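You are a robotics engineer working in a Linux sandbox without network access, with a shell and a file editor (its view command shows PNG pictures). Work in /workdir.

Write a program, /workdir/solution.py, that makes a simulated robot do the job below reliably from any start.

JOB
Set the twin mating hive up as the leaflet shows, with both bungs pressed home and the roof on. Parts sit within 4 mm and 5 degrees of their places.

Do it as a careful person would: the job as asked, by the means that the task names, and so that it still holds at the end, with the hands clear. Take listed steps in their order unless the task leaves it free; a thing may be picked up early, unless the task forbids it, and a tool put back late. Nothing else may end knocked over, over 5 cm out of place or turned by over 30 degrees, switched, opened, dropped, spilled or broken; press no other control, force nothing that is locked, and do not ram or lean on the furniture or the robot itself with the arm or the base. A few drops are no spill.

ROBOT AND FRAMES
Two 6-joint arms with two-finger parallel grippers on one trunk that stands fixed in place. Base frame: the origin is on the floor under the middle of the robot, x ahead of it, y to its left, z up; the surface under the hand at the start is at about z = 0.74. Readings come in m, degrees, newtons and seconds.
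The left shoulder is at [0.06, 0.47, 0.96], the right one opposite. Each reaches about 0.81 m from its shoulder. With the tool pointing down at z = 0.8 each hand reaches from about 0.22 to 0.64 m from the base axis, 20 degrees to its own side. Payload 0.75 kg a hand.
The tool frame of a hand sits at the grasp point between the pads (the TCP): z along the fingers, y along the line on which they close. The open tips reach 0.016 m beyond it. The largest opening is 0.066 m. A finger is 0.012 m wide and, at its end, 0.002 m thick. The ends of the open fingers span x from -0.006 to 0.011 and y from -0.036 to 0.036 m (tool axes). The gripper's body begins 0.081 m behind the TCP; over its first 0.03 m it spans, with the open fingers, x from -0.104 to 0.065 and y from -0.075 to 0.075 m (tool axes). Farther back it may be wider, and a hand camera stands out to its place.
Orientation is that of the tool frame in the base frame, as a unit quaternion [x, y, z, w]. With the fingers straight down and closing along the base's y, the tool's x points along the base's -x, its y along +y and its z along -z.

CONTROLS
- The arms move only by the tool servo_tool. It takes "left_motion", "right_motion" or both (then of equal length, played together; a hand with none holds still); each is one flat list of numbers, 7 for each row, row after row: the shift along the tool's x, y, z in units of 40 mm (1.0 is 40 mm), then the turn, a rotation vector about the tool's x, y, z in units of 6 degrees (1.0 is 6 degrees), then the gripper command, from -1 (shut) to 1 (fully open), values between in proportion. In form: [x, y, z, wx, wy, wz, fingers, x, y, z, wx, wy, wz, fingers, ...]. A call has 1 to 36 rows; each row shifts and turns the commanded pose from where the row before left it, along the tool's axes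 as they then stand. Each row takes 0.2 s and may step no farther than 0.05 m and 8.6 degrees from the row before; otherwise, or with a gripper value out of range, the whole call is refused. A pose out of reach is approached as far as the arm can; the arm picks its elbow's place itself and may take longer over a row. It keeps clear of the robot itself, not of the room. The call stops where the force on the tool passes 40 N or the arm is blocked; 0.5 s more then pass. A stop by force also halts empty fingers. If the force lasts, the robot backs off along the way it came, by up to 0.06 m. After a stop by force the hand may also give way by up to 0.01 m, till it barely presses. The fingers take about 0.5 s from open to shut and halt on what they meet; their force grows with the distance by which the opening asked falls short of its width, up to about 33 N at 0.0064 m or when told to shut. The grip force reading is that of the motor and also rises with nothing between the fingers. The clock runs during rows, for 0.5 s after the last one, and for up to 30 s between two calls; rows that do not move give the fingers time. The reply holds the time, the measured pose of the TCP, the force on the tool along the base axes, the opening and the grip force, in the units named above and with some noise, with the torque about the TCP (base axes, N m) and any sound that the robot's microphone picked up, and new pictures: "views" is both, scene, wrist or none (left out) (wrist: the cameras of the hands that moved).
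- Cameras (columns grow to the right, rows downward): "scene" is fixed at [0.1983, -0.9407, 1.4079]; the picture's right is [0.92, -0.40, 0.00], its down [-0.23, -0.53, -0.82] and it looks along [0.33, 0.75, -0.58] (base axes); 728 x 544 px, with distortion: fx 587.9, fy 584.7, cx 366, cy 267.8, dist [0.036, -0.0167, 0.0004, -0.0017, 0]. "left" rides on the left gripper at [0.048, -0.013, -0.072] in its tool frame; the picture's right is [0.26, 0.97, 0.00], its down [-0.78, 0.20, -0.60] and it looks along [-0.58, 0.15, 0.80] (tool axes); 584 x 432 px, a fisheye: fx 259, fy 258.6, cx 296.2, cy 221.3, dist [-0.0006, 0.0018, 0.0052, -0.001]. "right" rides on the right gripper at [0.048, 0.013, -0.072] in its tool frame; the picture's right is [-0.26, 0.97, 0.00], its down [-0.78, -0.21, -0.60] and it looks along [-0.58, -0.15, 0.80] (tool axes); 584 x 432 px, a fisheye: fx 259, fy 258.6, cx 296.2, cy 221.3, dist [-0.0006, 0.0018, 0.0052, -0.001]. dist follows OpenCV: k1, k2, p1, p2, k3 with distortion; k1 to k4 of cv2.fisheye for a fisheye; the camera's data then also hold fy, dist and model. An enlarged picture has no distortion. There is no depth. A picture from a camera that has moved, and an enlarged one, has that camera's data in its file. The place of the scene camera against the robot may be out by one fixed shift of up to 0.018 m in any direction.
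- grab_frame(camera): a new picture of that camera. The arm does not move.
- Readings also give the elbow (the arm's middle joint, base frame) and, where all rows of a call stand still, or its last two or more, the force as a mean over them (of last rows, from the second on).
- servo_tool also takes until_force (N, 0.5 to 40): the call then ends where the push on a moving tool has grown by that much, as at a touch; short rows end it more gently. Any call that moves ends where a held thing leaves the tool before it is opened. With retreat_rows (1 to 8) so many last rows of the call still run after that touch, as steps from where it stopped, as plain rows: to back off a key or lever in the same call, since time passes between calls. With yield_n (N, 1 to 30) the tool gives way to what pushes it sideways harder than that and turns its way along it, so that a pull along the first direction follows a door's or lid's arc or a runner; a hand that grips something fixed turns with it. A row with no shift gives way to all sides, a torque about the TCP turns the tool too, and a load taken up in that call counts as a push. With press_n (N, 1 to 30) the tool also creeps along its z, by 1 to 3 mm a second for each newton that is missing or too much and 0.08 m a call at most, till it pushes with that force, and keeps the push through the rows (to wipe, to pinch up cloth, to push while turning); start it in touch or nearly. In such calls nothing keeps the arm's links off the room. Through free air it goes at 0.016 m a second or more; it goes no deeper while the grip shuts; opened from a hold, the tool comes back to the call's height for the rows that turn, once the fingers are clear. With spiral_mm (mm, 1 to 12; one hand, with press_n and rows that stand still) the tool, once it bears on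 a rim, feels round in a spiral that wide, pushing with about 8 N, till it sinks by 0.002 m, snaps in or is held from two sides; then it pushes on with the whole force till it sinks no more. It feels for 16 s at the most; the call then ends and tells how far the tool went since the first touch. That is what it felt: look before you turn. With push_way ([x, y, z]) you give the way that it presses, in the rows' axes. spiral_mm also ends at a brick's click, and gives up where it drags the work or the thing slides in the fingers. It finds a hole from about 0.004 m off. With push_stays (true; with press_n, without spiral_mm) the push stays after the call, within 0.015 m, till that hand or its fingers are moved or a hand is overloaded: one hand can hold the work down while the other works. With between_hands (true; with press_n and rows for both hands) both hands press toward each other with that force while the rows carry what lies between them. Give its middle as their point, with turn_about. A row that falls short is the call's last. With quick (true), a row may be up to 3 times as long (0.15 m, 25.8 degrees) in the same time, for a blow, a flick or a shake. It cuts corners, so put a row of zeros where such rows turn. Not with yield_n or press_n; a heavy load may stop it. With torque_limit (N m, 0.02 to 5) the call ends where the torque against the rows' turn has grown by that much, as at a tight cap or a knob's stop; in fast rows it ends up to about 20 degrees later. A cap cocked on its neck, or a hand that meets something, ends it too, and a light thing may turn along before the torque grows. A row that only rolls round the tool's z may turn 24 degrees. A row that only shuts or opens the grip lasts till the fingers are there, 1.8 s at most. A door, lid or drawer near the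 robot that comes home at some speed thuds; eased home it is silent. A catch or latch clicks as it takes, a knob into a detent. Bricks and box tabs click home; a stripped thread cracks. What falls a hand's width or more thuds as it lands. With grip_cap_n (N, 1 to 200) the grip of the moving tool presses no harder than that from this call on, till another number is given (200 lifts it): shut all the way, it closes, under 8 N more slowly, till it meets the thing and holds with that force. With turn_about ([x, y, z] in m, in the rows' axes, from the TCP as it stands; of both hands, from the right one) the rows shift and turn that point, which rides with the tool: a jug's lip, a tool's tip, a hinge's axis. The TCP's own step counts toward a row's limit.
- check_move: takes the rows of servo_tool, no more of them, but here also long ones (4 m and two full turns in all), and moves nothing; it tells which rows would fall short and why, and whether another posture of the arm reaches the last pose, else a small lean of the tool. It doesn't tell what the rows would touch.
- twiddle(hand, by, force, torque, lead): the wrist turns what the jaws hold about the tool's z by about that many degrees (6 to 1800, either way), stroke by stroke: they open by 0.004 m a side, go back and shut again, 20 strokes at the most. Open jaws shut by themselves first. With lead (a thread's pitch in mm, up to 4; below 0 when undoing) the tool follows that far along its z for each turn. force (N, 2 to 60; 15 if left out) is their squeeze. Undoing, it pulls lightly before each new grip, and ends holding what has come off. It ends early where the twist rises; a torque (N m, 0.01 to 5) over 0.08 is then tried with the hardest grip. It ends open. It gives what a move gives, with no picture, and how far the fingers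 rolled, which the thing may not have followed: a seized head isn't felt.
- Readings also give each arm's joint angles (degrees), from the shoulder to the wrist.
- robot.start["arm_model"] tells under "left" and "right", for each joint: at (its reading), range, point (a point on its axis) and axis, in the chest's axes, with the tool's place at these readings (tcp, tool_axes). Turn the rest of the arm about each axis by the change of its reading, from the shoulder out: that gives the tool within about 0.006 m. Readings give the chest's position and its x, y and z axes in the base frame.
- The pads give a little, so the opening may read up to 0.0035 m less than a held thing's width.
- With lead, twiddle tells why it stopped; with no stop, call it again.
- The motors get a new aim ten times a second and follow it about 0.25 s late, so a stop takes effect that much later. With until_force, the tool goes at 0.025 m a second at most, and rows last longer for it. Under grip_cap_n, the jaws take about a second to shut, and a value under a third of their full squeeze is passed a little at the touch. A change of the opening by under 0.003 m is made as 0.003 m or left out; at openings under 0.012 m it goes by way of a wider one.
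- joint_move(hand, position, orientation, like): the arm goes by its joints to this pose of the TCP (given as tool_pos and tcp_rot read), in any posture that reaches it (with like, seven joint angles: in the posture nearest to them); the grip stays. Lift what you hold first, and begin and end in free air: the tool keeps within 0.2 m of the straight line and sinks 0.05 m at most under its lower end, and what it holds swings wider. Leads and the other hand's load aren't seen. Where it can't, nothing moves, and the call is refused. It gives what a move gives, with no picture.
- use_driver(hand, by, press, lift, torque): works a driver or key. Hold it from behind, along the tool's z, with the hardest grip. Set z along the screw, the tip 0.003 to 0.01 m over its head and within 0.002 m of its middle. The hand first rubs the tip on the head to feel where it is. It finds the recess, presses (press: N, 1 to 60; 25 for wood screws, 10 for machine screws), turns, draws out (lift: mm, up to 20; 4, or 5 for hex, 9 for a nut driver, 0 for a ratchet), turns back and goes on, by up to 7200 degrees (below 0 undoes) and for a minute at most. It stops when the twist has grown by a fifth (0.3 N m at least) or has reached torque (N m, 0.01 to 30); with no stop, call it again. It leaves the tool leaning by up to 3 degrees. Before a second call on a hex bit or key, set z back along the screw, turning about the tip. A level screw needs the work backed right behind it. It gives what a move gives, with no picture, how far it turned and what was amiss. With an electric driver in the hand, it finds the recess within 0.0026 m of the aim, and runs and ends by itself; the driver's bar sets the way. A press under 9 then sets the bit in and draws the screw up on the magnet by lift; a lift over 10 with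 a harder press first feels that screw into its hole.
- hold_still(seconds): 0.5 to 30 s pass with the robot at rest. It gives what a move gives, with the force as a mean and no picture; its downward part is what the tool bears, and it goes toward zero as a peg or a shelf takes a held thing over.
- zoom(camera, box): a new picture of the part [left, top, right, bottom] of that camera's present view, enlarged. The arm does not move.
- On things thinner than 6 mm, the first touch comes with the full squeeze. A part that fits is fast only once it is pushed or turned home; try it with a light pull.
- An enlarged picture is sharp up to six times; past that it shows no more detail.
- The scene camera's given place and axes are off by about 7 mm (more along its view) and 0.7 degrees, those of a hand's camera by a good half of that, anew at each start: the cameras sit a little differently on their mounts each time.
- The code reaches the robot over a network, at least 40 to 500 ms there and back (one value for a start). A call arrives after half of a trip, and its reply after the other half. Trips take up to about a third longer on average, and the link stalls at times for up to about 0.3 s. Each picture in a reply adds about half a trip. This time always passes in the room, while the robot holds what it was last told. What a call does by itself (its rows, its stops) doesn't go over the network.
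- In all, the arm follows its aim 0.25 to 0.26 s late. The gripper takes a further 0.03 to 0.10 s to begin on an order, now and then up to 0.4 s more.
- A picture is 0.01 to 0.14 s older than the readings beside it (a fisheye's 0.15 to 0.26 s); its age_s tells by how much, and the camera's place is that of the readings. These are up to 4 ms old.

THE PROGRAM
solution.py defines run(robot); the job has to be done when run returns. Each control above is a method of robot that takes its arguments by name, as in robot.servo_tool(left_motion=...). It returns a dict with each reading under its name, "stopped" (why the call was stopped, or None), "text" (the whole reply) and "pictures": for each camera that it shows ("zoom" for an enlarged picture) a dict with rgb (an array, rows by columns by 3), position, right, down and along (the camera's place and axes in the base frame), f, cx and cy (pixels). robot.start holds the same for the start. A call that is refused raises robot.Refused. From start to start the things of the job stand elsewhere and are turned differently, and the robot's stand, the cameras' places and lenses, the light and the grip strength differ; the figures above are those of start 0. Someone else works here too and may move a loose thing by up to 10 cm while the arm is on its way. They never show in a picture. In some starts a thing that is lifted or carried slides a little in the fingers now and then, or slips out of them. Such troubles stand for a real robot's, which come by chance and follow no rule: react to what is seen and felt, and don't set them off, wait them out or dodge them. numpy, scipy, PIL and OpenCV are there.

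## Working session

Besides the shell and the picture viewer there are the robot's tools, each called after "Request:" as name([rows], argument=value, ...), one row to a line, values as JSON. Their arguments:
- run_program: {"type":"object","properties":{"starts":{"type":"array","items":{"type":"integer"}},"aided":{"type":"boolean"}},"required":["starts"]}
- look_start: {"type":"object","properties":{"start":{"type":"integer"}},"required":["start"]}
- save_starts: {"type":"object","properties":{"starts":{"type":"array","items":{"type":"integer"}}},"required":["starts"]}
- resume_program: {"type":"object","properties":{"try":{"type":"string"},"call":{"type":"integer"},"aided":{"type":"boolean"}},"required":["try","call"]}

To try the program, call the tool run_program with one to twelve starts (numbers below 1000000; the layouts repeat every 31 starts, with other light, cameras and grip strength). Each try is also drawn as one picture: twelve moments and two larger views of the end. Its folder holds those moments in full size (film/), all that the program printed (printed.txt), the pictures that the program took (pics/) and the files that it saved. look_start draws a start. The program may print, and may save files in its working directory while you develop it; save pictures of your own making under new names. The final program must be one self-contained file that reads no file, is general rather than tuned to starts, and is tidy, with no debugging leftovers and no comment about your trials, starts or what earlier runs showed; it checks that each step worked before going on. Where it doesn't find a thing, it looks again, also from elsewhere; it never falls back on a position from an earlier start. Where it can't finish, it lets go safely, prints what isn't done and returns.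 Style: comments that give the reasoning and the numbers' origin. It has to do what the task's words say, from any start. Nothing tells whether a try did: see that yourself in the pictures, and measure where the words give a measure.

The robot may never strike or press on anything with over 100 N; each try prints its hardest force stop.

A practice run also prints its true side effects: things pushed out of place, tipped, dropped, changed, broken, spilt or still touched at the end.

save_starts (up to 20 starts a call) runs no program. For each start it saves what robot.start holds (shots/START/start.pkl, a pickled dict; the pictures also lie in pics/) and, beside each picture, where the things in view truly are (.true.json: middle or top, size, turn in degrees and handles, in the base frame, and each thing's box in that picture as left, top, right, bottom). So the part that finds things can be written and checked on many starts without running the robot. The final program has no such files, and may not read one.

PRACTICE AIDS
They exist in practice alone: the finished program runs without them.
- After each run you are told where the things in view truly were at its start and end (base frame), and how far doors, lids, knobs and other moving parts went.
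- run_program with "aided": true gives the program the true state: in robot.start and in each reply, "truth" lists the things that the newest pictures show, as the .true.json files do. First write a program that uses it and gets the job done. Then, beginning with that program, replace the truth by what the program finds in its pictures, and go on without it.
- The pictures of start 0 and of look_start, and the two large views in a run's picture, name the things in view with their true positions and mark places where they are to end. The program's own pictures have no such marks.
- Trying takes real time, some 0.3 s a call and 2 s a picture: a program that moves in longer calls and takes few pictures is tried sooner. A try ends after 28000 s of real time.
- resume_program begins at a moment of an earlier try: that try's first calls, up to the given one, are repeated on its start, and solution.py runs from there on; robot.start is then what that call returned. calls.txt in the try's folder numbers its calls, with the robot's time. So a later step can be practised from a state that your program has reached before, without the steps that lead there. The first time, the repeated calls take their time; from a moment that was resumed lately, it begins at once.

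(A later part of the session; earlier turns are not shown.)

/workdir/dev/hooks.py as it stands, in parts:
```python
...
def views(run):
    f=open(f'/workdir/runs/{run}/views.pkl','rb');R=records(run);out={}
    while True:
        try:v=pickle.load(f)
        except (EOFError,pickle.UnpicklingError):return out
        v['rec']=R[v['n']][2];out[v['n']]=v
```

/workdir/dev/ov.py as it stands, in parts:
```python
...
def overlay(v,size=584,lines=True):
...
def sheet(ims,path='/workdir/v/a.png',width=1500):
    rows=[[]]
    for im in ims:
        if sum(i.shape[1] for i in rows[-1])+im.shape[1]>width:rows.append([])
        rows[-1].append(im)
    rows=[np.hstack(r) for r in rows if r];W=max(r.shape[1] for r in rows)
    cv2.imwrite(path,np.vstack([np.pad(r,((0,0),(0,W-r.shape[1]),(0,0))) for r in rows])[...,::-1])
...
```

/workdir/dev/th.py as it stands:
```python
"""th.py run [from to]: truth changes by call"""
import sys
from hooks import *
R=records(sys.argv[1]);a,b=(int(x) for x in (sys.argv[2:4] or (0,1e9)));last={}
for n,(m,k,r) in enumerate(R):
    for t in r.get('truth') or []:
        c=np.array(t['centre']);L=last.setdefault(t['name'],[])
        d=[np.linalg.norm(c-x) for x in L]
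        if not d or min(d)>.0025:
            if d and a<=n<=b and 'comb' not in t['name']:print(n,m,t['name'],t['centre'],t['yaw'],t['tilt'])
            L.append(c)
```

Request:
run_program(starts=[36,34,39,49,41,32], aided=true)

```text
start 36: the program ran to its end; ended at 1740 s after 749 calls; force stops 0; side effects: none; picture: runs/030_start36/film.png
truly, at the start (base frame, m): twin mating hive middle [0.55, 0.007, 0.797], turned -90.0 degrees; divider middle [0.405, 0.352, 0.8], turned 0.0 degrees; mini frame middle [0.58, 0.357, 0.799], turned 0.0 degrees; mini frame middle [0.58, 0.309, 0.799], turned 0.0 degrees; mini frame middle [0.58, 0.261, 0.799], turned 0.0 degrees; mini frame middle [0.58, 0.213, 0.799], turned 0.0 degrees; mini feeder middle [0.296, 0.273, 0.78], turned -89.0 degrees; queen guard slide middle [0.341, -0.289, 0.744], turned -170.0 degrees; inner cover middle [0.36, 0.114, 0.752], turned -1.0 degrees; mini feeder middle [0.485, 0.494, 0.78], turned 152.0 degrees; queen guard slide middle [0.706, -0.117, 0.744], turned -23.0 degrees; inner cover middle [0.375, -0.052, 0.752], turned -4.0 degrees; mating hive roof middle [0.462, -0.411, 0.775], turned -1.0 degrees; cork bung middle [0.304, -0.175, 0.749], turned -13.0 degrees; cork bung middle [0.485, -0.194, 0.749], turned -157.0 degrees
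truly, at the end (base frame, m): twin mating hive middle [0.401, 0.035, 0.797], turned -105.0 degrees; divider middle [0.411, 0.033, 0.802], turned 165.0 degrees; mini frame middle [0.416, 0.056, 0.804], turned -16.0 degrees; mini frame middle [0.403, 0.01, 0.804], turned -15.0 degrees; mini frame middle [0.395, -0.025, 0.804], turned -15.0 degrees; mini frame middle [0.426, 0.09, 0.804], turned -16.0 degrees; mini feeder middle [0.384, -0.06, 0.809], turned 165.0 degrees; queen guard slide middle [0.345, 0.113, 0.777], turned -105.0 degrees; inner cover middle [0.428, 0.092, 0.862], turned 75.0 degrees; mini feeder middle [0.437, 0.125, 0.809], turned 164.0 degrees; queen guard slide middle [0.313, -0.003, 0.777], turned -105.0 degrees; inner cover middle [0.394, -0.027, 0.862], turned -105.0 degrees; mating hive roof middle [0.411, 0.034, 0.875], turned -106.0 degrees; cork bung middle [0.394, -0.027, 0.865], turned -120.0 degrees; cut comb pack middle [0.48, -1.01, 0.75], turned -6.0 degrees; brown honey box inner wall middle [0.334, -1.24, 0.741], turned to 0.0 degrees (shut 90.0, open 0.0)
truly, parts that move: brown honey box left front ear turns from 90 (shut) to 0 (open) degrees: -0 at the start, -0 to -0 on the way, -0 at the end; brown honey box inner wall turns from 90 (shut) to 0 (open) degrees: 0 at the start, 0 to 0 on the way, 0 at the end

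start 34: the program ran to its end; ended at 1621 s after 772 calls; force stops 0; side effects: none; picture: runs/030_start34/film.png
truly, at the start (base frame, m): twin mating hive middle [0.621, 0.052, 0.797], turned -76.0 degrees; divider middle [0.405, 0.402, 0.8], turned 0.0 degrees; mini frame middle [0.58, 0.407, 0.799], turned 0.0 degrees; mini frame middle [0.58, 0.359, 0.799], turned 0.0 degrees; mini frame middle [0.58, 0.311, 0.799], turned 0.0 degrees; mini frame middle [0.58, 0.263, 0.799], turned 0.0 degrees; mini feeder middle [0.307, 0.375, 0.78], turned -92.0 degrees; queen guard slide middle [0.318, -0.178, 0.744], turned 11.0 degrees; inner cover middle [0.371, 0.184, 0.752], turned 15.0 degrees; mini feeder middle [0.489, 0.517, 0.78], turned -107.0 degrees; queen guard slide middle [0.375, -0.236, 0.744], turned 152.0 degrees; inner cover middle [0.375, -0.013, 0.752], turned 1.0 degrees; mating hive roof middle [0.596, -0.373, 0.775], turned 121.0 degrees; cork bung middle [0.339, -0.288, 0.749], turned 46.0 degrees; cork bung middle [0.717, -0.166, 0.749], turned 29.0 degrees
truly, at the end (base frame, m): twin mating hive middle [0.452, 0.046, 0.797], turned 7.0 degrees; divider middle [0.451, 0.056, 0.802], turned 97.0 degrees; mini frame middle [0.476, 0.059, 0.804], turned -83.0 degrees; mini frame middle [0.427, 0.053, 0.804], turned -83.0 degrees; mini frame middle [0.509, 0.063, 0.804], turned -83.0 degrees; mini frame middle [0.392, 0.049, 0.804], turned -83.0 degrees; mini feeder middle [0.546, 0.067, 0.809], turned 97.0 degrees; queen guard slide middle [0.52, -0.021, 0.777], turned 7.0 degrees; inner cover middle [0.513, 0.062, 0.862], turned -174.0 degrees; mini feeder middle [0.356, 0.044, 0.809], turned 97.0 degrees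; queen guard slide middle [0.401, -0.035, 0.777], turned 7.0 degrees; inner cover middle [0.389, 0.048, 0.862], turned -173.0 degrees; mating hive roof middle [0.452, 0.057, 0.875], turned -173.0 degrees

start 39: the program ran to its end; ended at 574 s after 237 calls; force stops 4, the hardest at 54 N; side effects: none; picture: runs/030_start39/film.png
truly, at the start (base frame, m): twin mating hive middle [0.505, 0.013, 0.797], turned -89.0 degrees; divider middle [0.355, 0.352, 0.8], turned 0.0 degrees; mini frame middle [0.53, 0.357, 0.799], turned 0.0 degrees; mini frame middle [0.53, 0.309, 0.799], turned 0.0 degrees; mini frame middle [0.53, 0.261, 0.799], turned 0.0 degrees; mini frame middle [0.53, 0.213, 0.799], turned 0.0 degrees; mini feeder middle [0.377, 0.255, 0.78], turned 135.0 degrees; queen guard slide middle [0.446, -0.255, 0.744], turned 53.0 degrees; inner cover middle [0.328, 0.08, 0.752], turned 2.0 degrees; mini feeder middle [0.483, 0.439, 0.78], turned -38.0 degrees; queen guard slide middle [0.633, -0.123, 0.744], turned 12.0 degrees; inner cover middle [0.31, -0.09, 0.752], turned 5.0 degrees; mating hive roof middle [0.401, -0.425, 0.775], turned 171.0 degrees; cork bung middle [0.454, -0.195, 0.749], turned 180.0 degrees; cork bung middle [0.713, -0.228, 0.749], turned -7.0 degrees
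truly, at the end (base frame, m): twin mating hive middle [0.417, 0.058, 0.797], turned -178.0 degrees; divider middle [0.351, 0.352, 0.8], turned 0.0 degrees; mini frame middle [0.53, 0.357, 0.799], turned 0.0 degrees; mini frame middle [0.53, 0.309, 0.799], turned 0.0 degrees; mini frame middle [0.53, 0.261, 0.799], turned 0.0 degrees; mini frame middle [0.53, 0.213, 0.799], turned 0.0 degrees; mini feeder middle [0.671, 0.414, 0.78], turned -44.0 degrees; queen guard slide middle [0.446, -0.255, 0.744], turned 53.0 degrees; inner cover middle [0.319, 0.486, 0.752], turned -173.0 degrees; mini feeder middle [0.483, 0.439, 0.78], turned -38.0 degrees; queen guard slide middle [0.633, -0.123, 0.744], turned 12.0 degrees; inner cover middle [0.692, -0.43, 0.752], turned -58.0 degrees; mating hive roof middle [0.401, -0.425, 0.775], turned 171.0 degrees; cork bung middle [0.454, -0.195, 0.749], turned 180.0 degrees; cork bung middle [0.713, -0.228, 0.749], turned -7.0 degrees; comb section middle [0.319, 1.022, 0.794], turned -89.0 degrees
Not done: the left arm stopped: stopped in row 22 (left hand): the force on the tool passed its limit at 40 N (the readings are from after the stop); the commanded pose is now the measured one.  Still to be set: divider, feeder, frame, slide, cover, bung, roof.

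start 49: the program ran to its end; ended at 1407 s after 631 calls; force stops 0; side effects: none; picture: runs/030_start49/film.png
truly, at the start (base frame, m): twin mating hive middle [0.617, 0.132, 0.797], turned 176.0 degrees; divider middle [0.405, 0.402, 0.8], turned 0.0 degrees; mini frame middle [0.58, 0.407, 0.799], turned 0.0 degrees; mini frame middle [0.58, 0.359, 0.799], turned 0.0 degrees; mini frame middle [0.58, 0.311, 0.799], turned 0.0 degrees; mini frame middle [0.58, 0.263, 0.799], turned 0.0 degrees; mini feeder middle [0.383, 0.317, 0.78], turned -163.0 degrees; queen guard slide middle [0.577, -0.086, 0.744], turned 154.0 degrees; inner cover middle [0.356, 0.157, 0.752], turned -174.0 degrees; mini feeder middle [0.419, 0.496, 0.78], turned 27.0 degrees; queen guard slide middle [0.341, -0.24, 0.744], turned -133.0 degrees; inner cover middle [0.383, -0.034, 0.752], turned 0.0 degrees; mating hive roof middle [0.606, -0.37, 0.775], turned 155.0 degrees; cork bung middle [0.596, -0.15, 0.749], turned -121.0 degrees; cork bung middle [0.514, -0.003, 0.749], turned 72.0 degrees
truly, at the end (base frame, m): twin mating hive middle [0.435, 0.102, 0.797], turned -171.0 degrees; divider middle [0.437, 0.092, 0.802], turned 99.0 degrees; mini frame middle [0.413, 0.089, 0.804], turned -80.0 degrees; mini frame middle [0.461, 0.097, 0.804], turned 99.0 degrees; mini frame middle [0.495, 0.101, 0.804], turned -80.0 degrees; mini frame middle [0.379, 0.083, 0.804], turned -81.0 degrees; mini feeder middle [0.342, 0.077, 0.809], turned 100.0 degrees; queen guard slide middle [0.482, 0.185, 0.777], turned -171.0 degrees; inner cover middle [0.497, 0.101, 0.862], turned -171.0 degrees; mini feeder middle [0.531, 0.109, 0.809], turned 99.0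 degrees; inner cover middle [0.376, 0.082, 0.862], turned 9.0 degrees; mating hive roof middle [0.439, 0.092, 0.875], turned -171.0 degrees; cork bung middle [0.376, 0.082, 0.865], turned -49.0 degrees; cork bung middle [0.497, 0.101, 0.865], turned 156.0 degrees

start 41: the program ran to its end; ended at 1347 s after 636 calls; force stops 0; side effects: none; picture: runs/030_start41/film.png
truly, at the start (base frame, m): twin mating hive middle [0.555, 0.061, 0.797], turned -91.0 degrees; divider middle [0.405, 0.402, 0.8], turned 0.0 degrees; mini frame middle [0.58, 0.407, 0.799], turned 0.0 degrees; mini frame middle [0.58, 0.359, 0.799], turned 0.0 degrees; mini frame middle [0.58, 0.311, 0.799], turned 0.0 degrees; mini frame middle [0.58, 0.263, 0.799], turned 0.0 degrees; mini feeder middle [0.359, 0.268, 0.78], turned 2.0 degrees; queen guard slide middle [0.291, -0.173, 0.744], turned 171.0 degrees; inner cover middle [0.368, 0.154, 0.752], turned 1.0 degrees; mini feeder middle [0.392, 0.346, 0.78], turned 5.0 degrees; queen guard slide middle [0.317, -0.248, 0.744], turned -162.0 degrees; inner cover middle [0.384, -0.012, 0.752], turned -2.0 degrees; mating hive roof middle [0.583, -0.369, 0.775], turned 53.0 degrees; cork bung middle [0.699, 0.157, 0.749], turned 94.0 degrees; cork bung middle [0.583, -0.156, 0.749], turned -6.0 degrees
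truly, at the end (base frame, m): twin mating hive middle [0.402, 0.061, 0.797], turned -105.0 degrees; divider middle [0.412, 0.058, 0.802], turned 165.0 degrees; mini frame middle [0.418, 0.081, 0.804], turned 164.0 degrees; mini frame middle [0.405, 0.036, 0.804], turned -15.0 degrees; mini frame middle [0.397, 0.001, 0.804], turned -15.0 degrees; mini frame middle [0.428, 0.116, 0.804], turned -15.0 degrees; mini feeder middle [0.386, -0.034, 0.809], turned -15.0 degrees; queen guard slide middle [0.315, 0.023, 0.777], turned -105.0 degrees; inner cover middle [0.396, -0.002, 0.862], turned 75.0 degrees; mini feeder middle [0.437, 0.151, 0.809], turned -15.0 degrees; queen guard slide middle [0.347, 0.139, 0.777], turned -105.0 degrees; inner cover middle [0.429, 0.118, 0.862], turned -105.0 degrees; mating hive roof middle [0.412, 0.059, 0.875], turned 75.0 degrees

start 32: the program ran to its end; ended at 1812 s after 764 calls; force stops 0; side effects: none; picture: runs/030_start32/film.png
truly, at the start (base frame, m): twin mating hive middle [0.494, -0.088, 0.797], turned -90.0 degrees; divider middle [0.355, 0.252, 0.8], turned 0.0 degrees; mini frame middle [0.53, 0.257, 0.799], turned 0.0 degrees; mini frame middle [0.53, 0.209, 0.799], turned 0.0 degrees; mini frame middle [0.53, 0.161, 0.799], turned 0.0 degrees; mini frame middle [0.53, 0.113, 0.799], turned 0.0 degrees; mini feeder middle [0.456, 0.392, 0.78], turned -158.0 degrees; inner cover middle [0.308, -0.001, 0.752], turned 174.0 degrees; mini feeder middle [0.342, 0.178, 0.78], turned -32.0 degrees; queen guard slide middle [0.571, -0.315, 0.744], turned 144.0 degrees; inner cover middle [0.332, -0.182, 0.752], turned 0.0 degrees; mating hive roof middle [0.417, -0.534, 0.775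], turned -82.0 degrees; cork bung middle [0.415, -0.333, 0.749], turned -167.0 degrees; cork bung middle [0.624, -0.159, 0.749], turned -53.0 degrees; comb section middle [0.319, 0.922, 0.794], turned -89.0 degrees; comb section middle [0.401, 0.922, 0.794], turned -90.0 degrees
truly, at the end (base frame, m): twin mating hive middle [0.379, -0.078, 0.797], turned -150.0 degrees; divider middle [0.384, -0.087, 0.802], turned -60.0 degrees; mini frame middle [0.363, -0.099, 0.804], turned -60.0 degrees; mini frame middle [0.405, -0.075, 0.804], turned -60.0 degrees; mini frame middle [0.435, -0.058, 0.804], turned -60.0 degrees; mini feeder middle [0.467, -0.04, 0.809], turned 120.0 degrees; queen guard slide middle [0.29, -0.043, 0.777], turned -150.0 degrees; queen guard slide middle [0.394, 0.017, 0.777], turned -150.0 degrees; mating hive roof middle [0.383, -0.086, 0.875], turned 30.0 degrees; comb section middle [0.319, 0.922, 0.794], turned -89.0 degrees; comb section middle [0.401, 0.922, 0.794], turned -90.0 degrees
```

```bash
cd /workdir; for s in 36 34 39 49 41 32; do dev/hl 030_start$s | cut -c1-1500; done
```

```text
030_start36 #34L:cover1 putdown #59R:cover2 putdown #80L:hive haul #111L:divider set ~ OK. #147L:feeder2 set OK. #176L:feeder1 set ~ OK. #202L:frame1 set OK. #229L:frame2 set ~ OK. #255L:frame3 set OK. #279L:frame4 set OK. #305R:slide2 pass #317L:slide2 set OK. drawout touch ~ #366R:slide1 [#374 R hand missed slide 1] seek drawout touch ~ drawout touch ~ #412R:slide1 [#421 R hand missed slide 1] seek drawout touch ~ #445R:slide1 pass #457L:slide1 pass #472R:slide1 set ~ ~ ~ OK. #521R:cover2 set OK. #551L:cover1 set OK. #584R:bung2 set OK. touch <snap> OK. #645R:bung1 set OK. touch <snap> OK. #700R:roof set ~ OK. END real 2485 cpu 239 MEM 356.852
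030_start34 #32R:cover2 putdown #54L:hive haul #77L:cover1 putdown #99L:hive haul #139L:divider set OK. #171L:feeder2 set ~ OK. #203L:feeder1 set ~ OK. #231L:frame1 set OK. #262L:frame2 set OK. #289L:frame3 set OK. #316L:frame4 set ~ OK. #362R:slide2 [#365 roof is not where it was] seek #374R:slide2 pass #385L:slide2 pass #400R:slide2 set ~ OK. #462R:slide1 pass #474L:slide1 pass #492R:slide1 set ~ ~ OK. #530R:cover2 set OK. #558L:cover1 set OK. #588R:bung1 set ~ OK. touch <snap> OK. #640R:roof putdown #662R:bung2 putdown #683R:bung2 set OK. touch <snap> OK. #742R:roof set ~ OK. END real 2422 cpu 201 MEM 613.328
030_start39 #31R:cover2 putdown #51L:cover1 putdown #72L:hive haul #107L:divider [#114 L hand missed divider] seek #123R:divider [#129 divider is not where it was] seek #138L:divider [#146 L hand missed divider] seek #155L:divider [#158 divider is not where it was] seek #167L:feeder1 putdown #187L:divider [#191 L arm row 5 (L): force on tool passed its lim] #196L:divider [#198 L arm row 6 (L): force on tool passed its lim] #203L:divider [#205 L arm row 8 (L): force on tool passed its lim] #210L:divider [#213 cover 1 is not where it was] seek #230L:divider [#232 L arm row 22 (L): force on tool passed its li] END real 780 cpu 171 MEM 361.304
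030_start49 #30L:cover2 putdown #50R:cover1 putdown #74L:hive haul #109L:divider set OK. #148L:feeder1 set OK. #175L:feeder2 set ~ OK. #205L:frame1 set OK. #233L:frame2 set OK. #263L:frame4 set OK. #292L:frame3 set OK. #318R:slide1 pass #329L:slide1 set OK. #362R:slide2 pass #375L:slide2 set OK. #412R:cover1 set OK. #441L:cover2 set ~ OK. #469R:bung2 set ~ OK. touch <snap> OK. #518R:bung1 putdown #540R:bung1 set ~ OK. touch <snap> OK. OK. #601R:roof set ~ OK. END real 2099 cpu 172 MEM 576.052
030_start41 #32L:cover2 putdown #53L:cover1 putdown #75L:hive haul #107L:divider set ~ OK. #139L:feeder1 set OK. #169L:feeder2 set OK. #200L:frame3 set OK. #231L:frame4 set ~ OK. #256L:frame1 set OK. #285L:frame2 set ~ ~ OK. #315R:slide1 pass #326L:slide1 set ~ OK. #365R:slide2 pass #376L:slide2 set OK. OK. #416L:cover2 set OK. #441L:cover1 [#446 cover 1 is not where it was] seek drawout touch ~ #468L:cover1 set OK. #499R:bung2 set ~ OK. touch <snap> OK. #551L:bung1 set OK. touch <snap> OK. #603R:roof set OK. END real 2043 cpu 206 MEM 547.356
030_start32 seek #47R:cover1 putdown #67L:cover2 [#71 bung 2 is not where it was] seek #106L:cover2 [#110 cover 2 is not where it was] seek #120R:cover2 [#128 R arm row 6 (R): held thing L tool; commanded] seek #137R:cover2 putdown #157R:hive haul #190L:divider [#200 divider is not where it was] refitT set [#206 divider is not where it was] set [#221 divider is not where it was] set OK. #244L:feeder1 set ~ OK. #272L:feeder2 set [#282 L arm row 5 (L): held thing L tool; commanded] seek #291L:feeder2 [#294 frame 3 is not where it was] seek #303L:feeder2 pass #316R:feeder2 set OK. #347L:frame1 set OK. #373L:frame2 set OK. #400L:frame3 set [#416 frame 3 is not where it was] refitT set ~ OK. #442L:frame4 set [#462 frame 4 is not where it was] refitT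 set OK. #486R:slide1 pass #497L:slide1 set OK. #536R:slide2 pass #547L:slide2 set OK. #591R:cover1 set OK. #615R:cover2 set OK. #639R:bung1 set OK. touch <snap> OK. #686R:bung2 set OK. touch <snap> OK. #735R:roof set OK. END real 2654 cpu 306 MEM 417.744
```

```bash
cd /workdir; awk '/REACH #107/,/#215/' runs/030_start39/log.txt | grep -v "finger\|CHECKP\|glide\|stops so" | grep -i "divider\|TROUBLE\|STOP\|travel" | cut -c1-190 | head -64; python dev/th.py 030_start39 100 240 | head; cd dev; S=370 python ov.py 030_start39 110 112 112r 126 128 128r 143 143r
```

```text
REACH #107 left divider pinch(0 0 96) w6 tilt30 err(-0 14 10) yaw-1 tilt4/0
  travel #109 left miss(1.3 -1.5 8.3) 0.2 q(-12 22 93 -10 94 -9) F(6 0 -1) w31.9
   track #110 left divider stand True s0.53/0.42 n103 s0.52/0.36 n103 s0.53/0.40 n103 d (-0.2 -1.9 0.2) (0.0 -0.0 -0.3)
   track #110 left divider True s0.67/0.39 n256 s0.72/0.60 n250 d (0.8 9.3 6.0) (-3.2 -0.0 0.9)
   track #112 left divider True s0.60/0.42 n283 s0.71/0.67 n265 d (0.0 0.3 -0.3) (-0.3 0.0 -0.0)
 LOSE #114 divider err(-2 5 16) yaw-0 tilt0/1
TROUBLE #114 the left hand missed the divider
SEEK ['divider']
  travel #119 left miss(0.8 0.5 8.9) 0.5 q(45 -20 108 -2 62 -0) F(3 3 2) w10.0
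   track #120 scene divider stand None s0.17/-1.44 n29 s0.31/-1.05 n29 s0.00/-inf n0 d (0.0 0.0 0.0) (0.0 0.0 0.0)
   find #121 scene f553 divider: [s0.93 f0.93 m1.35 n29 (406 49)] [s0.80 f0.94 m1.32 n82 (354 362)] [s0.79 f0.94 m1.23 n81 (353 354)]
   find #122 scene f3321 divider: [s0.97 f1.00 m1.72 n75 (406 51)] [s0.83 f0.98 m1.65 n450 (353 355)] [s0.83 f0.98 m1.62 n450 (353 354)]
 enter divider (393.9 28.1 764.5)(-101.8 -1.4 -1.3) err(40 -323 16) yaw78 tilt2/0
   track #123 scene divider True s0.54/0.31 n72 s0.54/0.29 n74 s0.53/0.26 n75 d (-7.5 1.7 -4.6) (1.2 4.5 -0.3)
REACH #123 right divider pinch(0 0 96) w6 tilt41 err(42 -320 12) yaw78 tilt3/0
  travel #126 right miss(-0.7 -1.8 6.3) 0.2 q(48 25 94 39 30 121) F(-3 -3 1) w25.1
   track #127 right divider None s0.28/-1.22 n223 s0.37/-0.97 n152 s0.42/-0.74 n169 d (0.0 0.0 0.0) (0.0 0.0 0.0)
   track #129 right divider False s0.19/-1.58 n326 s0.31/-1.09 n170 s0.22/-1.45 n154 d (0.0 0.0 0.0) (0.0 0.0 0.0)
 LOSE #129 divider err(41 -320 12) yaw78 tilt3/0
TROUBLE #129 the divider is not where it was
SEEK ['divider']
  travel #134 right miss(0.4 -0.8 9.7) 0.7 q(-68 -45 133 -3 61 2) F(0 -2 1) w35.1
   track #135 scene divider stand None s0.24/-1.27 n29 s0.28/-1.22 n29 s0.00/-inf n0 d (0.0 0.0 0.0) (0.0 0.0 0.0)
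   find #136 scene f553 divider: [s0.97 f0.96 m1.74 n38 (403 50)] [s0.85 f0.93 m1.29 n82 (354 367)] [s0.80 f0.94 m1.26 n82 (353 355)]
   find #137 scene f3286 divider: [s0.86 f0.98 m1.64 n450 (353 354)] [s0.84 f0.98 m1.62 n450 (353 354)] [s0.82 f0.98 m1.62 n450 (353 355)]
 enter divider (353.0 354.4 748.5)(179.6 0.1 0.8) err(-2 3 0) yaw-0 tilt1/0
   track #138 scene divider True s0.53/0.59 n78 s0.84/1.86 n82 d (-0.5 -0.1 7.7) (11.7 -0.6 0.2)
REACH #138 left divider pinch(0 0 96) w6 tilt19 err(-1 14 7) yaw-0 tilt13/0
  travel #140 left miss(2.4 0.9 5.2) 0.3 q(-10 -14 136 -15 42 -3) F(0 1 2) w32.0
   track #141 left divider stand True s0.51/-0.36 n196 s0.14/-1.72 n231 s0.13/-1.70 n269 d (0.2 0.6 -0.0) (0.0 -0.0 0.1)
   track #141 left divider True s0.63/0.10 n257 s0.60/0.04 n254 d (-0.4 -5.0 0.6) (-4.5 1.1 -3.4)
   track #143 left divider True s0.36/-0.95 n287 s0.58/-0.01 n309 d (0.0 -0.5 4.4) (-2.3 -3.4 1.3)
 LOSE #146 divider err(1 14 11) yaw-3 tilt6/0
TROUBLE #146 the left hand missed the divider
SEEK ['divider']
  travel #151 left miss(-0.5 -2.3 7.5) 0.1 q(44 -21 109 -0 62 -2) F(1 1 -2) w10.0
   track #152 scene divider stand None s0.28/-1.18 n29 s0.36/-0.87 n28 s0.00/-inf n0 d (0.0 0.0 0.0) (0.0 0.0 0.0)
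   find #153 scene f553 divider: [s0.93 f0.96 m1.43 n29 (406 50)] [s0.61 f0.42 m-0.69 n54 (361 574)] [s0.40 f0.92 m-0.81 n30 (343 570)]
   find #154 scene f3016 divider: [s0.95 f1.00 m1.35 n212 (401 52)] [s0.94 f1.00 m1.34 n155 (404 52)] [s0.55 f0.88 m0.02 n222 (456 -43)]
 enter divider (398.4 41.1 757.7)(-102.3 0.1 0.2) err(43 -311 10) yaw78 tilt0/0
   track #155 scene divider True s0.91/2.05 n33 d (0.7 0.0 0.3) (0.0 -0.0 0.0)
REACH #155 left divider pinch(0 0 96) w6 tilt7 err(43 -311 10) yaw78 tilt0/0
  travel #157 left miss(0.5 1.5 6.6) 0.3 q(-49 38 58 -6 79 53) F(-4 6 -2) w32.0
   track #158 left divider False s0.06/-2.02 n252 s0.12/-1.80 n258 s0.17/-1.53 n235 d (0.0 0.0 0.0) (0.0 0.0 0.0)
 LOSE #158 divider err(43 -311 10) yaw78 tilt0/0
TROUBLE #158 the divider is not where it was
SEEK ['divider']
  travel #163 left miss(-0.5 -0.9 6.8) 0.5 q(45 -21 109 -1 61 -1) F(3 2 2) w42.0
   track #164 scene divider stand True s0.24/-1.12 n29 s0.48/-0.66 n27 s0.00/-inf n0 d (-2.9 -1.9 0.0) (-0.0 -0.0 -5.6)
   find #165 scene f553 divider: [s0.51 f0.69 m-0.83 n63 (291 489)] [s0.35 f0.93 m-1.07 n31 (346 563)] [s0.31 f0.86 m-1.51 n48 (412 401)]
   find #166 scene f3286 divider: [s0.61 f0.94 m0.23 n270 (336 502)] [s0.48 f0.96 m-0.61 n351 (352 546)] [s0.41 f0.88 m-0.92 n377 (319 452)]
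 enter divider (336.7 505.2 789.6)(-99.3 -15.9 -86.1) err(33 146 -7) yaw81 tilt86/0
   track #167 scene divider True s0.61/0.48 n46 s0.63/0.87 n46 d (-1.1 1.6 -0.2) (0.1 1.1 0.4)
  travel #169 left miss(-0.2 0.1 5.8) 0.6 q(-36 32 81 3 89 7) F(-4 2 0) w58.0
   track #170 left divider stand None s0.17/-1.60 n281 s0.28/-1.21 n257 s0.28/-1.19 n257 d (0.0 0.0 0.0) (0.0 0.0 0.0)
  travel #178 left miss(1.4 1.6 9.1) 0.6 q(1 46 56 -19 62 -130) F(-7 -1 -1) w30.9
   track #187 scene divider True s0.63/0.91 n46 s0.63/0.89 n46 d (0.2 0.0 -0.5) (0.0 -0.4 0.0)
REACH #187 left divider pinch(52 0 45) w6 tilt74 err(32 146 -9) yaw80 tilt86/0
  STOP #191 stopped in row 5 (left hand): the force on the tool passed its limit at 54 N (the readings are from after the stop); the commanded pose is now the measured one
TROUBLE #191 the left arm stopped: stopped in row 5 (left hand): the force on the tool passed its limit at 54 N (the readings are from after the stop); the commanded pose is now the measured
REACH #196 left divider pinch(52 0 75) w6 tilt75 err(32 146 -9) yaw80 tilt86/0
  STOP #198 stopped in row 6 (left hand): the force on the tool passed its limit at 54 N (the readings are from after the stop); the commanded pose is now the measured one
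TROUBLE #198 the left arm stopped: stopped in row 6 (left hand): the force on the tool passed its limit at 54 N (the readings are from after the stop); the commanded pose is now the measured
REACH #203 left divider pinch(52 0 45) w6 tilt74 err(31 146 -9) yaw80 tilt86/0
116 servo_tool divider [0.355, 0.349, 0.8] 0.0 3
175 servo_tool mini feeder [0.377, 0.256, 0.802] 135.0 0
177 servo_tool mini feeder [0.519, 0.344, 0.974] -79.0 8
178 servo_tool mini feeder [0.674, 0.418, 0.829] -43.0 1
180 servo_tool mini feeder [0.671, 0.415, 0.793] -44.0 0
181 servo_tool mini feeder [0.671, 0.414, 0.78] -44.0 0
212 servo_tool divider [0.362, 0.358, 0.805] 0.0 10
216 servo_tool divider [0.357, 0.359, 0.807] 0.0 9
217 servo_tool divider [0.354, 0.359, 0.81] 0.0 9
218 servo_tool divider [0.35, 0.352, 0.8] 0.0 0
```

View /workdir/v/a.png

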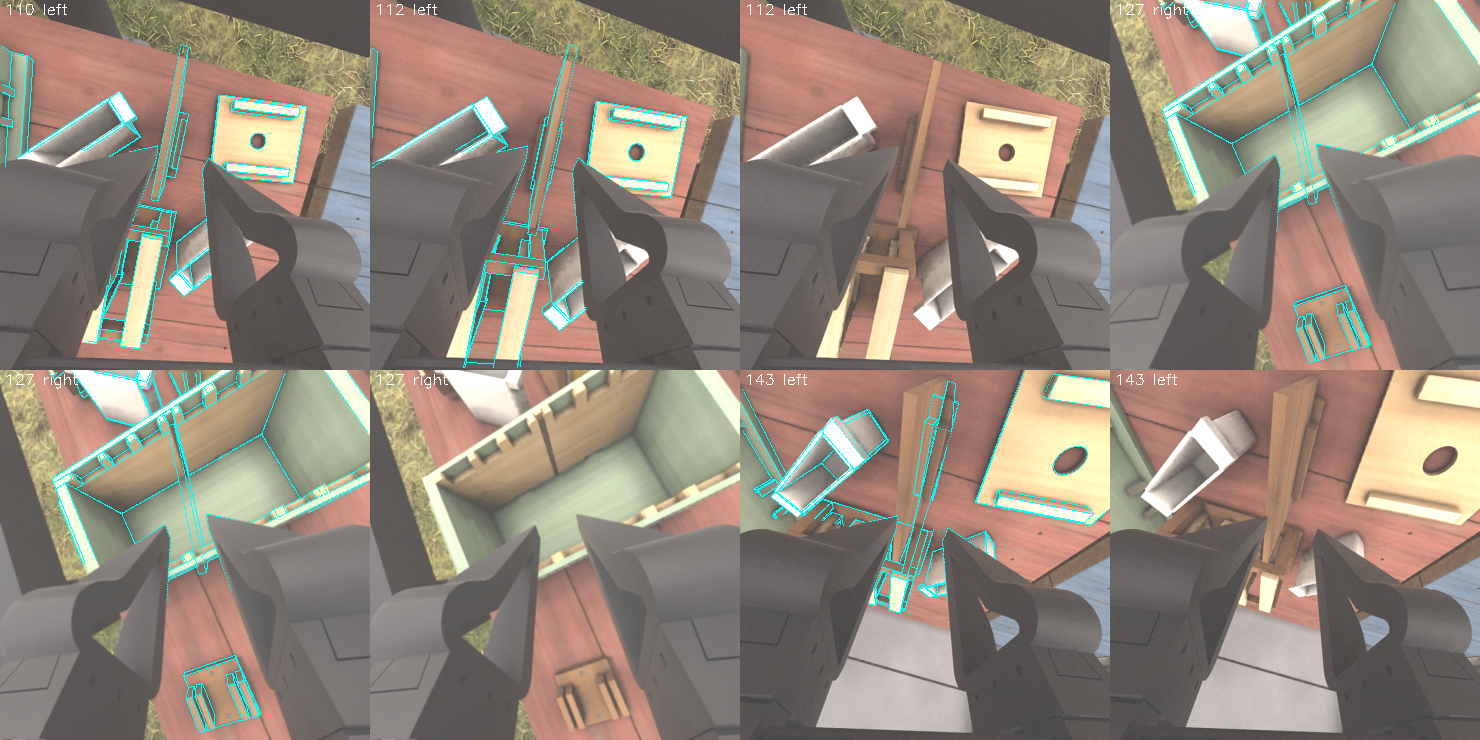

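```bash
cd /workdir; f(){ grep -n "#$2 \|#$3 " runs/030_start$1/log.txt | grep "$4" | cut -d: -f2- | cut -c1-200; }; echo 34; f 34 365 369 "roof"; f 34 370 371 roof; echo 41; f 41 444 446 "cover 1";  awk '/LOSE #446/,/REACH #468/' runs/030_start41/log.txt | grep "cover\|TOUCH" | cut -c1-190; echo 32; grep "TROUBLE\|False\|LOSE\| enter\|STOP" runs/030_start32/log.txt | awk '/#71/,0' | cut -c1-165 | head -50
```

```text
34
   track #365 right roof False s0.01/-2.19 n242 s0.02/-2.18 n239 s0.34/-1.17 n234 d (0.0 0.0 0.0) (0.0 0.0 0.0)
 LOSE #365 roof err(-21 -74 -1) yaw1 tilt0/0
TROUBLE #365 the roof is not where it was
41
   track #446 left cover 1 False s0.03/-2.09 n450 s0.17/-1.63 n450 s0.19/-1.58 n450 d (0.0 0.0 0.0) (0.0 0.0 0.0)
 LOSE #446 cover 1 err(84 3 -0) yaw1 tilt0/0
TROUBLE #446 the cover 1 is not where it was
 LOSE #446 cover 1 err(84 3 -0) yaw1 tilt0/0
TROUBLE #446 the cover 1 is not where it was
SEEK ['cover 1']
   find #453 scene f598 cover: [s1.00 f1.00 m1.83 n50 (493 560)] [s1.00 f1.00 m1.82 n50 (492 560)] [s1.00 f1.00 m1.80 n49 (503 569)]
   find #454 scene f1809 cover: [s1.00 f1.00 m2.04 n156 (493 560)] [s0.93 f1.00 m1.44 n361 (497 559)] [s0.93 f1.00 m1.43 n365 (497 559)]
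 enter cover 1 (493.1 560.0 763.5)(87.5 0.0 179.9) err(-5 3 -0) yaw1 tilt180/0
   track #455 scene cover 1 True s1.00/2.28 n50 d (0.0 -0.1 -0.1) (-0.0 0.0 -0.0)
DRAWOUT cover 1
 TOUCH left cover 1 tilt16(21.7 96.1 16.9)
   track #458 left cover 1 True s0.48/-0.11 n271 s0.56/0.03 n272 s0.55/0.08 n276 d (0.8 3.5 7.0) (0.9 -0.4 0.1)
 LOSE #465 cover 1 err(60 24 -7) yaw-9 tilt179/0
   find #466 left f257 cover: [s0.74 f1.00 m0.56 n450 (434 536)] [s0.73 f1.00 m0.54 n450 (434 536)] [s0.74 f1.00 m0.52 n450 (434 536)]
   find #467 left f328 cover: [s0.74 f1.00 m0.73 n450 (433 536)] [s0.74 f1.00 m0.73 n450 (433 536)] [s0.74 f1.00 m0.73 n450 (433 536)]
 enter cover 1 (433.2 535.8 739.9)(-83.6 -0.0 -0.0) err(-3 1 -0) yaw0 tilt0/0
REACH #468 left cover 1 pinch(-46 0 18) w12 tilt30 err(-3 1 -0) yaw0 tilt0/0
32
   track #71 left bung 2 False s0.02/-2.08 n114 s0.02/-2.11 n115 s0.19/-1.53 n62 d (0.0 0.0 0.0) (0.0 0.0 0.0)
 LOSE #71 bung 2 err(-204 321 0) tilt0/0
TROUBLE #71 the bung 2 is not where it was
   track #82 left rack False s0.36/-0.57 n173 s0.37/-0.54 n174 s0.37/-0.55 n174 d (0.0 0.0 0.0) (0.0 0.0 0.0)
   track #82 left divider stand False s0.27/-1.04 n166 s0.38/-0.72 n138 s0.32/-0.97 n143 d (0.0 0.0 0.0) (0.0 0.0 0.0)
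   track #82 left divider False s0.36/-0.79 n156 s0.61/0.01 n133 d (0.0 0.0 0.0) (0.0 0.0 0.0)
   track #85 left rack False s0.47/-0.18 n243 s0.49/-0.14 n242 s0.51/-0.13 n244 d (0.0 0.0 0.0) (0.0 0.0 0.0)
   track #85 left frame 3 False s0.62/0.56 n80 s0.63/0.63 n79 d (0.0 0.0 0.0) (0.0 0.0 0.0)
   track #89 left rack False s0.57/0.19 n308 s0.70/0.45 n234 d (0.0 0.0 0.0) (0.0 0.0 0.0)
   track #89 left divider stand False s0.31/-1.45 n26 s0.56/-0.31 n63 d (0.0 0.0 0.0) (0.0 0.0 0.0)
   track #96 left rack False s0.57/0.22 n92 s0.59/0.25 n79 d (0.0 0.0 0.0) (0.0 0.0 0.0)
 enter bung 2 (631.9 -161.5 739.8)(124.1 0.0 0.0) err(8 -3 0) tilt0/0
   track #110 left cover 2 False s0.08/-1.94 n450 s0.09/-1.89 n450 s0.16/-1.59 n450 d (0.0 0.0 0.0) (0.0 0.0 0.0)
 LOSE #110 cover 2 err(-15 81 -0) yaw-2 tilt0/0
TROUBLE #110 the cover 2 is not where it was
 enter cover 2 (337.4 -89.0 740.0)(-4.0 -0.0 -0.0) err(7 -4 -0) yaw-0 tilt0/0
  STOP #128 stopped in row 6 (right hand): the held thing left the tool; the commanded pose is now the measured one
TROUBLE #128 the right arm stopped: stopped in row 6 (right hand): the held thing left the tool; the commanded pose is now the measured one
 LOSE #129 cover 2 err(9 -2 23) yaw0 tilt0/0
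 enter cover 2 (336.7 -91.1 740.0)(-4.1 -0.0 -0.0) err(8 -4 -0) yaw-0 tilt0/0
    press(2,) swayFalse
   track #193 left rack False s0.52/0.14 n222 s0.52/0.13 n225 s0.53/0.14 n226 d (0.0 0.0 0.0) (0.0 0.0 0.0)
   track #193 left divider stand False s0.67/0.13 n213 s0.67/0.15 n249 d (0.0 0.0 0.0) (0.0 0.0 0.0)
   track #200 left divider False s0.65/0.80 n248 s0.66/0.80 n248 d (0.0 0.0 0.0) (0.0 0.0 0.0)
TROUBLE #200 the divider is not where it was
   track #202 left divider False s0.67/0.80 n247 s0.67/0.79 n246 d (0.0 0.0 0.0) (0.0 0.0 0.0)
   track #206 left divider False s0.70/1.05 n247 s0.70/1.05 n247 d (0.0 0.0 0.0) (0.0 0.0 0.0)
TROUBLE #206 the divider is not where it was
   track #221 left divider False s0.71/1.10 n248 s0.72/1.10 n248 d (0.0 0.0 0.0) (0.0 0.0 0.0)
TROUBLE #221 the divider is not where it was
    press(4,) swayFalse
   track #247 left rack False s0.56/-0.00 n352 s0.55/-0.04 n374 d (0.0 0.0 0.0) (0.0 0.0 0.0)
   track #275 left rack False s0.53/0.08 n242 s0.54/0.07 n242 s0.54/0.06 n243 d (0.0 0.0 0.0) (0.0 0.0 0.0)
   track #275 left divider stand False s0.23/-1.37 n379 s0.32/-1.00 n331 s0.36/-0.89 n385 d (0.0 0.0 0.0) (0.0 0.0 0.0)
  STOP #282 stopped in row 5 (left hand): the held thing left the tool; the commanded pose is now the measured one
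TROUBLE #282 the left arm stopped: stopped in row 5 (left hand): the held thing left the tool; the commanded pose is now the measured one
 LOSE #283 feeder 2 err(31 -61 115) yaw-15 tilt0/68
 enter feeder 2 (325.9 149.6 749.8)(160.8 0.4 67.0) err(8 -7 -5) yaw1 tilt67/68
   track #294 left rack False s0.68/0.69 n276 s0.68/0.64 n277 d (0.0 0.0 0.0) (0.0 0.0 0.0)
   track #294 left frame 3 False s0.71/0.68 n221 s0.71/0.71 n222 d (0.0 0.0 0.0) (0.0 0.0 0.0)
   track #294 left divider stand False s0.45/-0.60 n287 s0.47/-0.54 n286 s0.45/-0.59 n288 d (0.0 0.0 0.0) (0.0 0.0 0.0)
 LOSE #294 frame 3 err(7 -3 -0) yaw0 tilt0/0
TROUBLE #294 the frame 3 is not where it was
 enter frame 3 (537.4 205.9 753.8)(0.2 -0.2 0.0) err(7 -3 -0) yaw0 tilt0/0
   track #307 left divider stand False s0.42/-0.68 n243 s0.46/-0.69 n243 s0.39/-0.74 n242 d (0.0 0.0 0.0) (0.0 0.0 0.0)
   track #376 left rack False s0.69/0.65 n450 s0.69/0.65 n450 d (0.0 0.0 0.0) (0.0 0.0 0.0)
   track #403 left rack False s0.69/0.79 n450 s0.68/0.78 n450 d (0.0 0.0 0.0) (0.0 0.0 0.0)
   track #416 left frame 3 False s0.65/0.35 n409 s0.98/1.93 n246 d (0.0 0.0 0.0) (0.0 0.0 0.0)
TROUBLE #416 the frame 3 is not where it was
   track #418 left frame 3 False s0.68/0.54 n410 s0.98/1.90 n245 d (0.0 0.0 0.0) (0.0 0.0 0.0)
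```

```bash
cd /workdir/dev; OMP_NUM_THREADS=1 python - <<'E'
from ov import *
ims=[]
for run,ns in(('030_start34',(365,)),('030_start41',(444,446)),('030_start32',(71,110,126,200,206,281,416))):
    V=views(run)
    for n in ns:
        v=V[min(V,key=lambda m:abs(m-n))];ims.append(overlay(v,370))
        if n in(200,416):ims.append(overlay(v,370,False))
sheet(ims)
E
```

```text
(no output)
```

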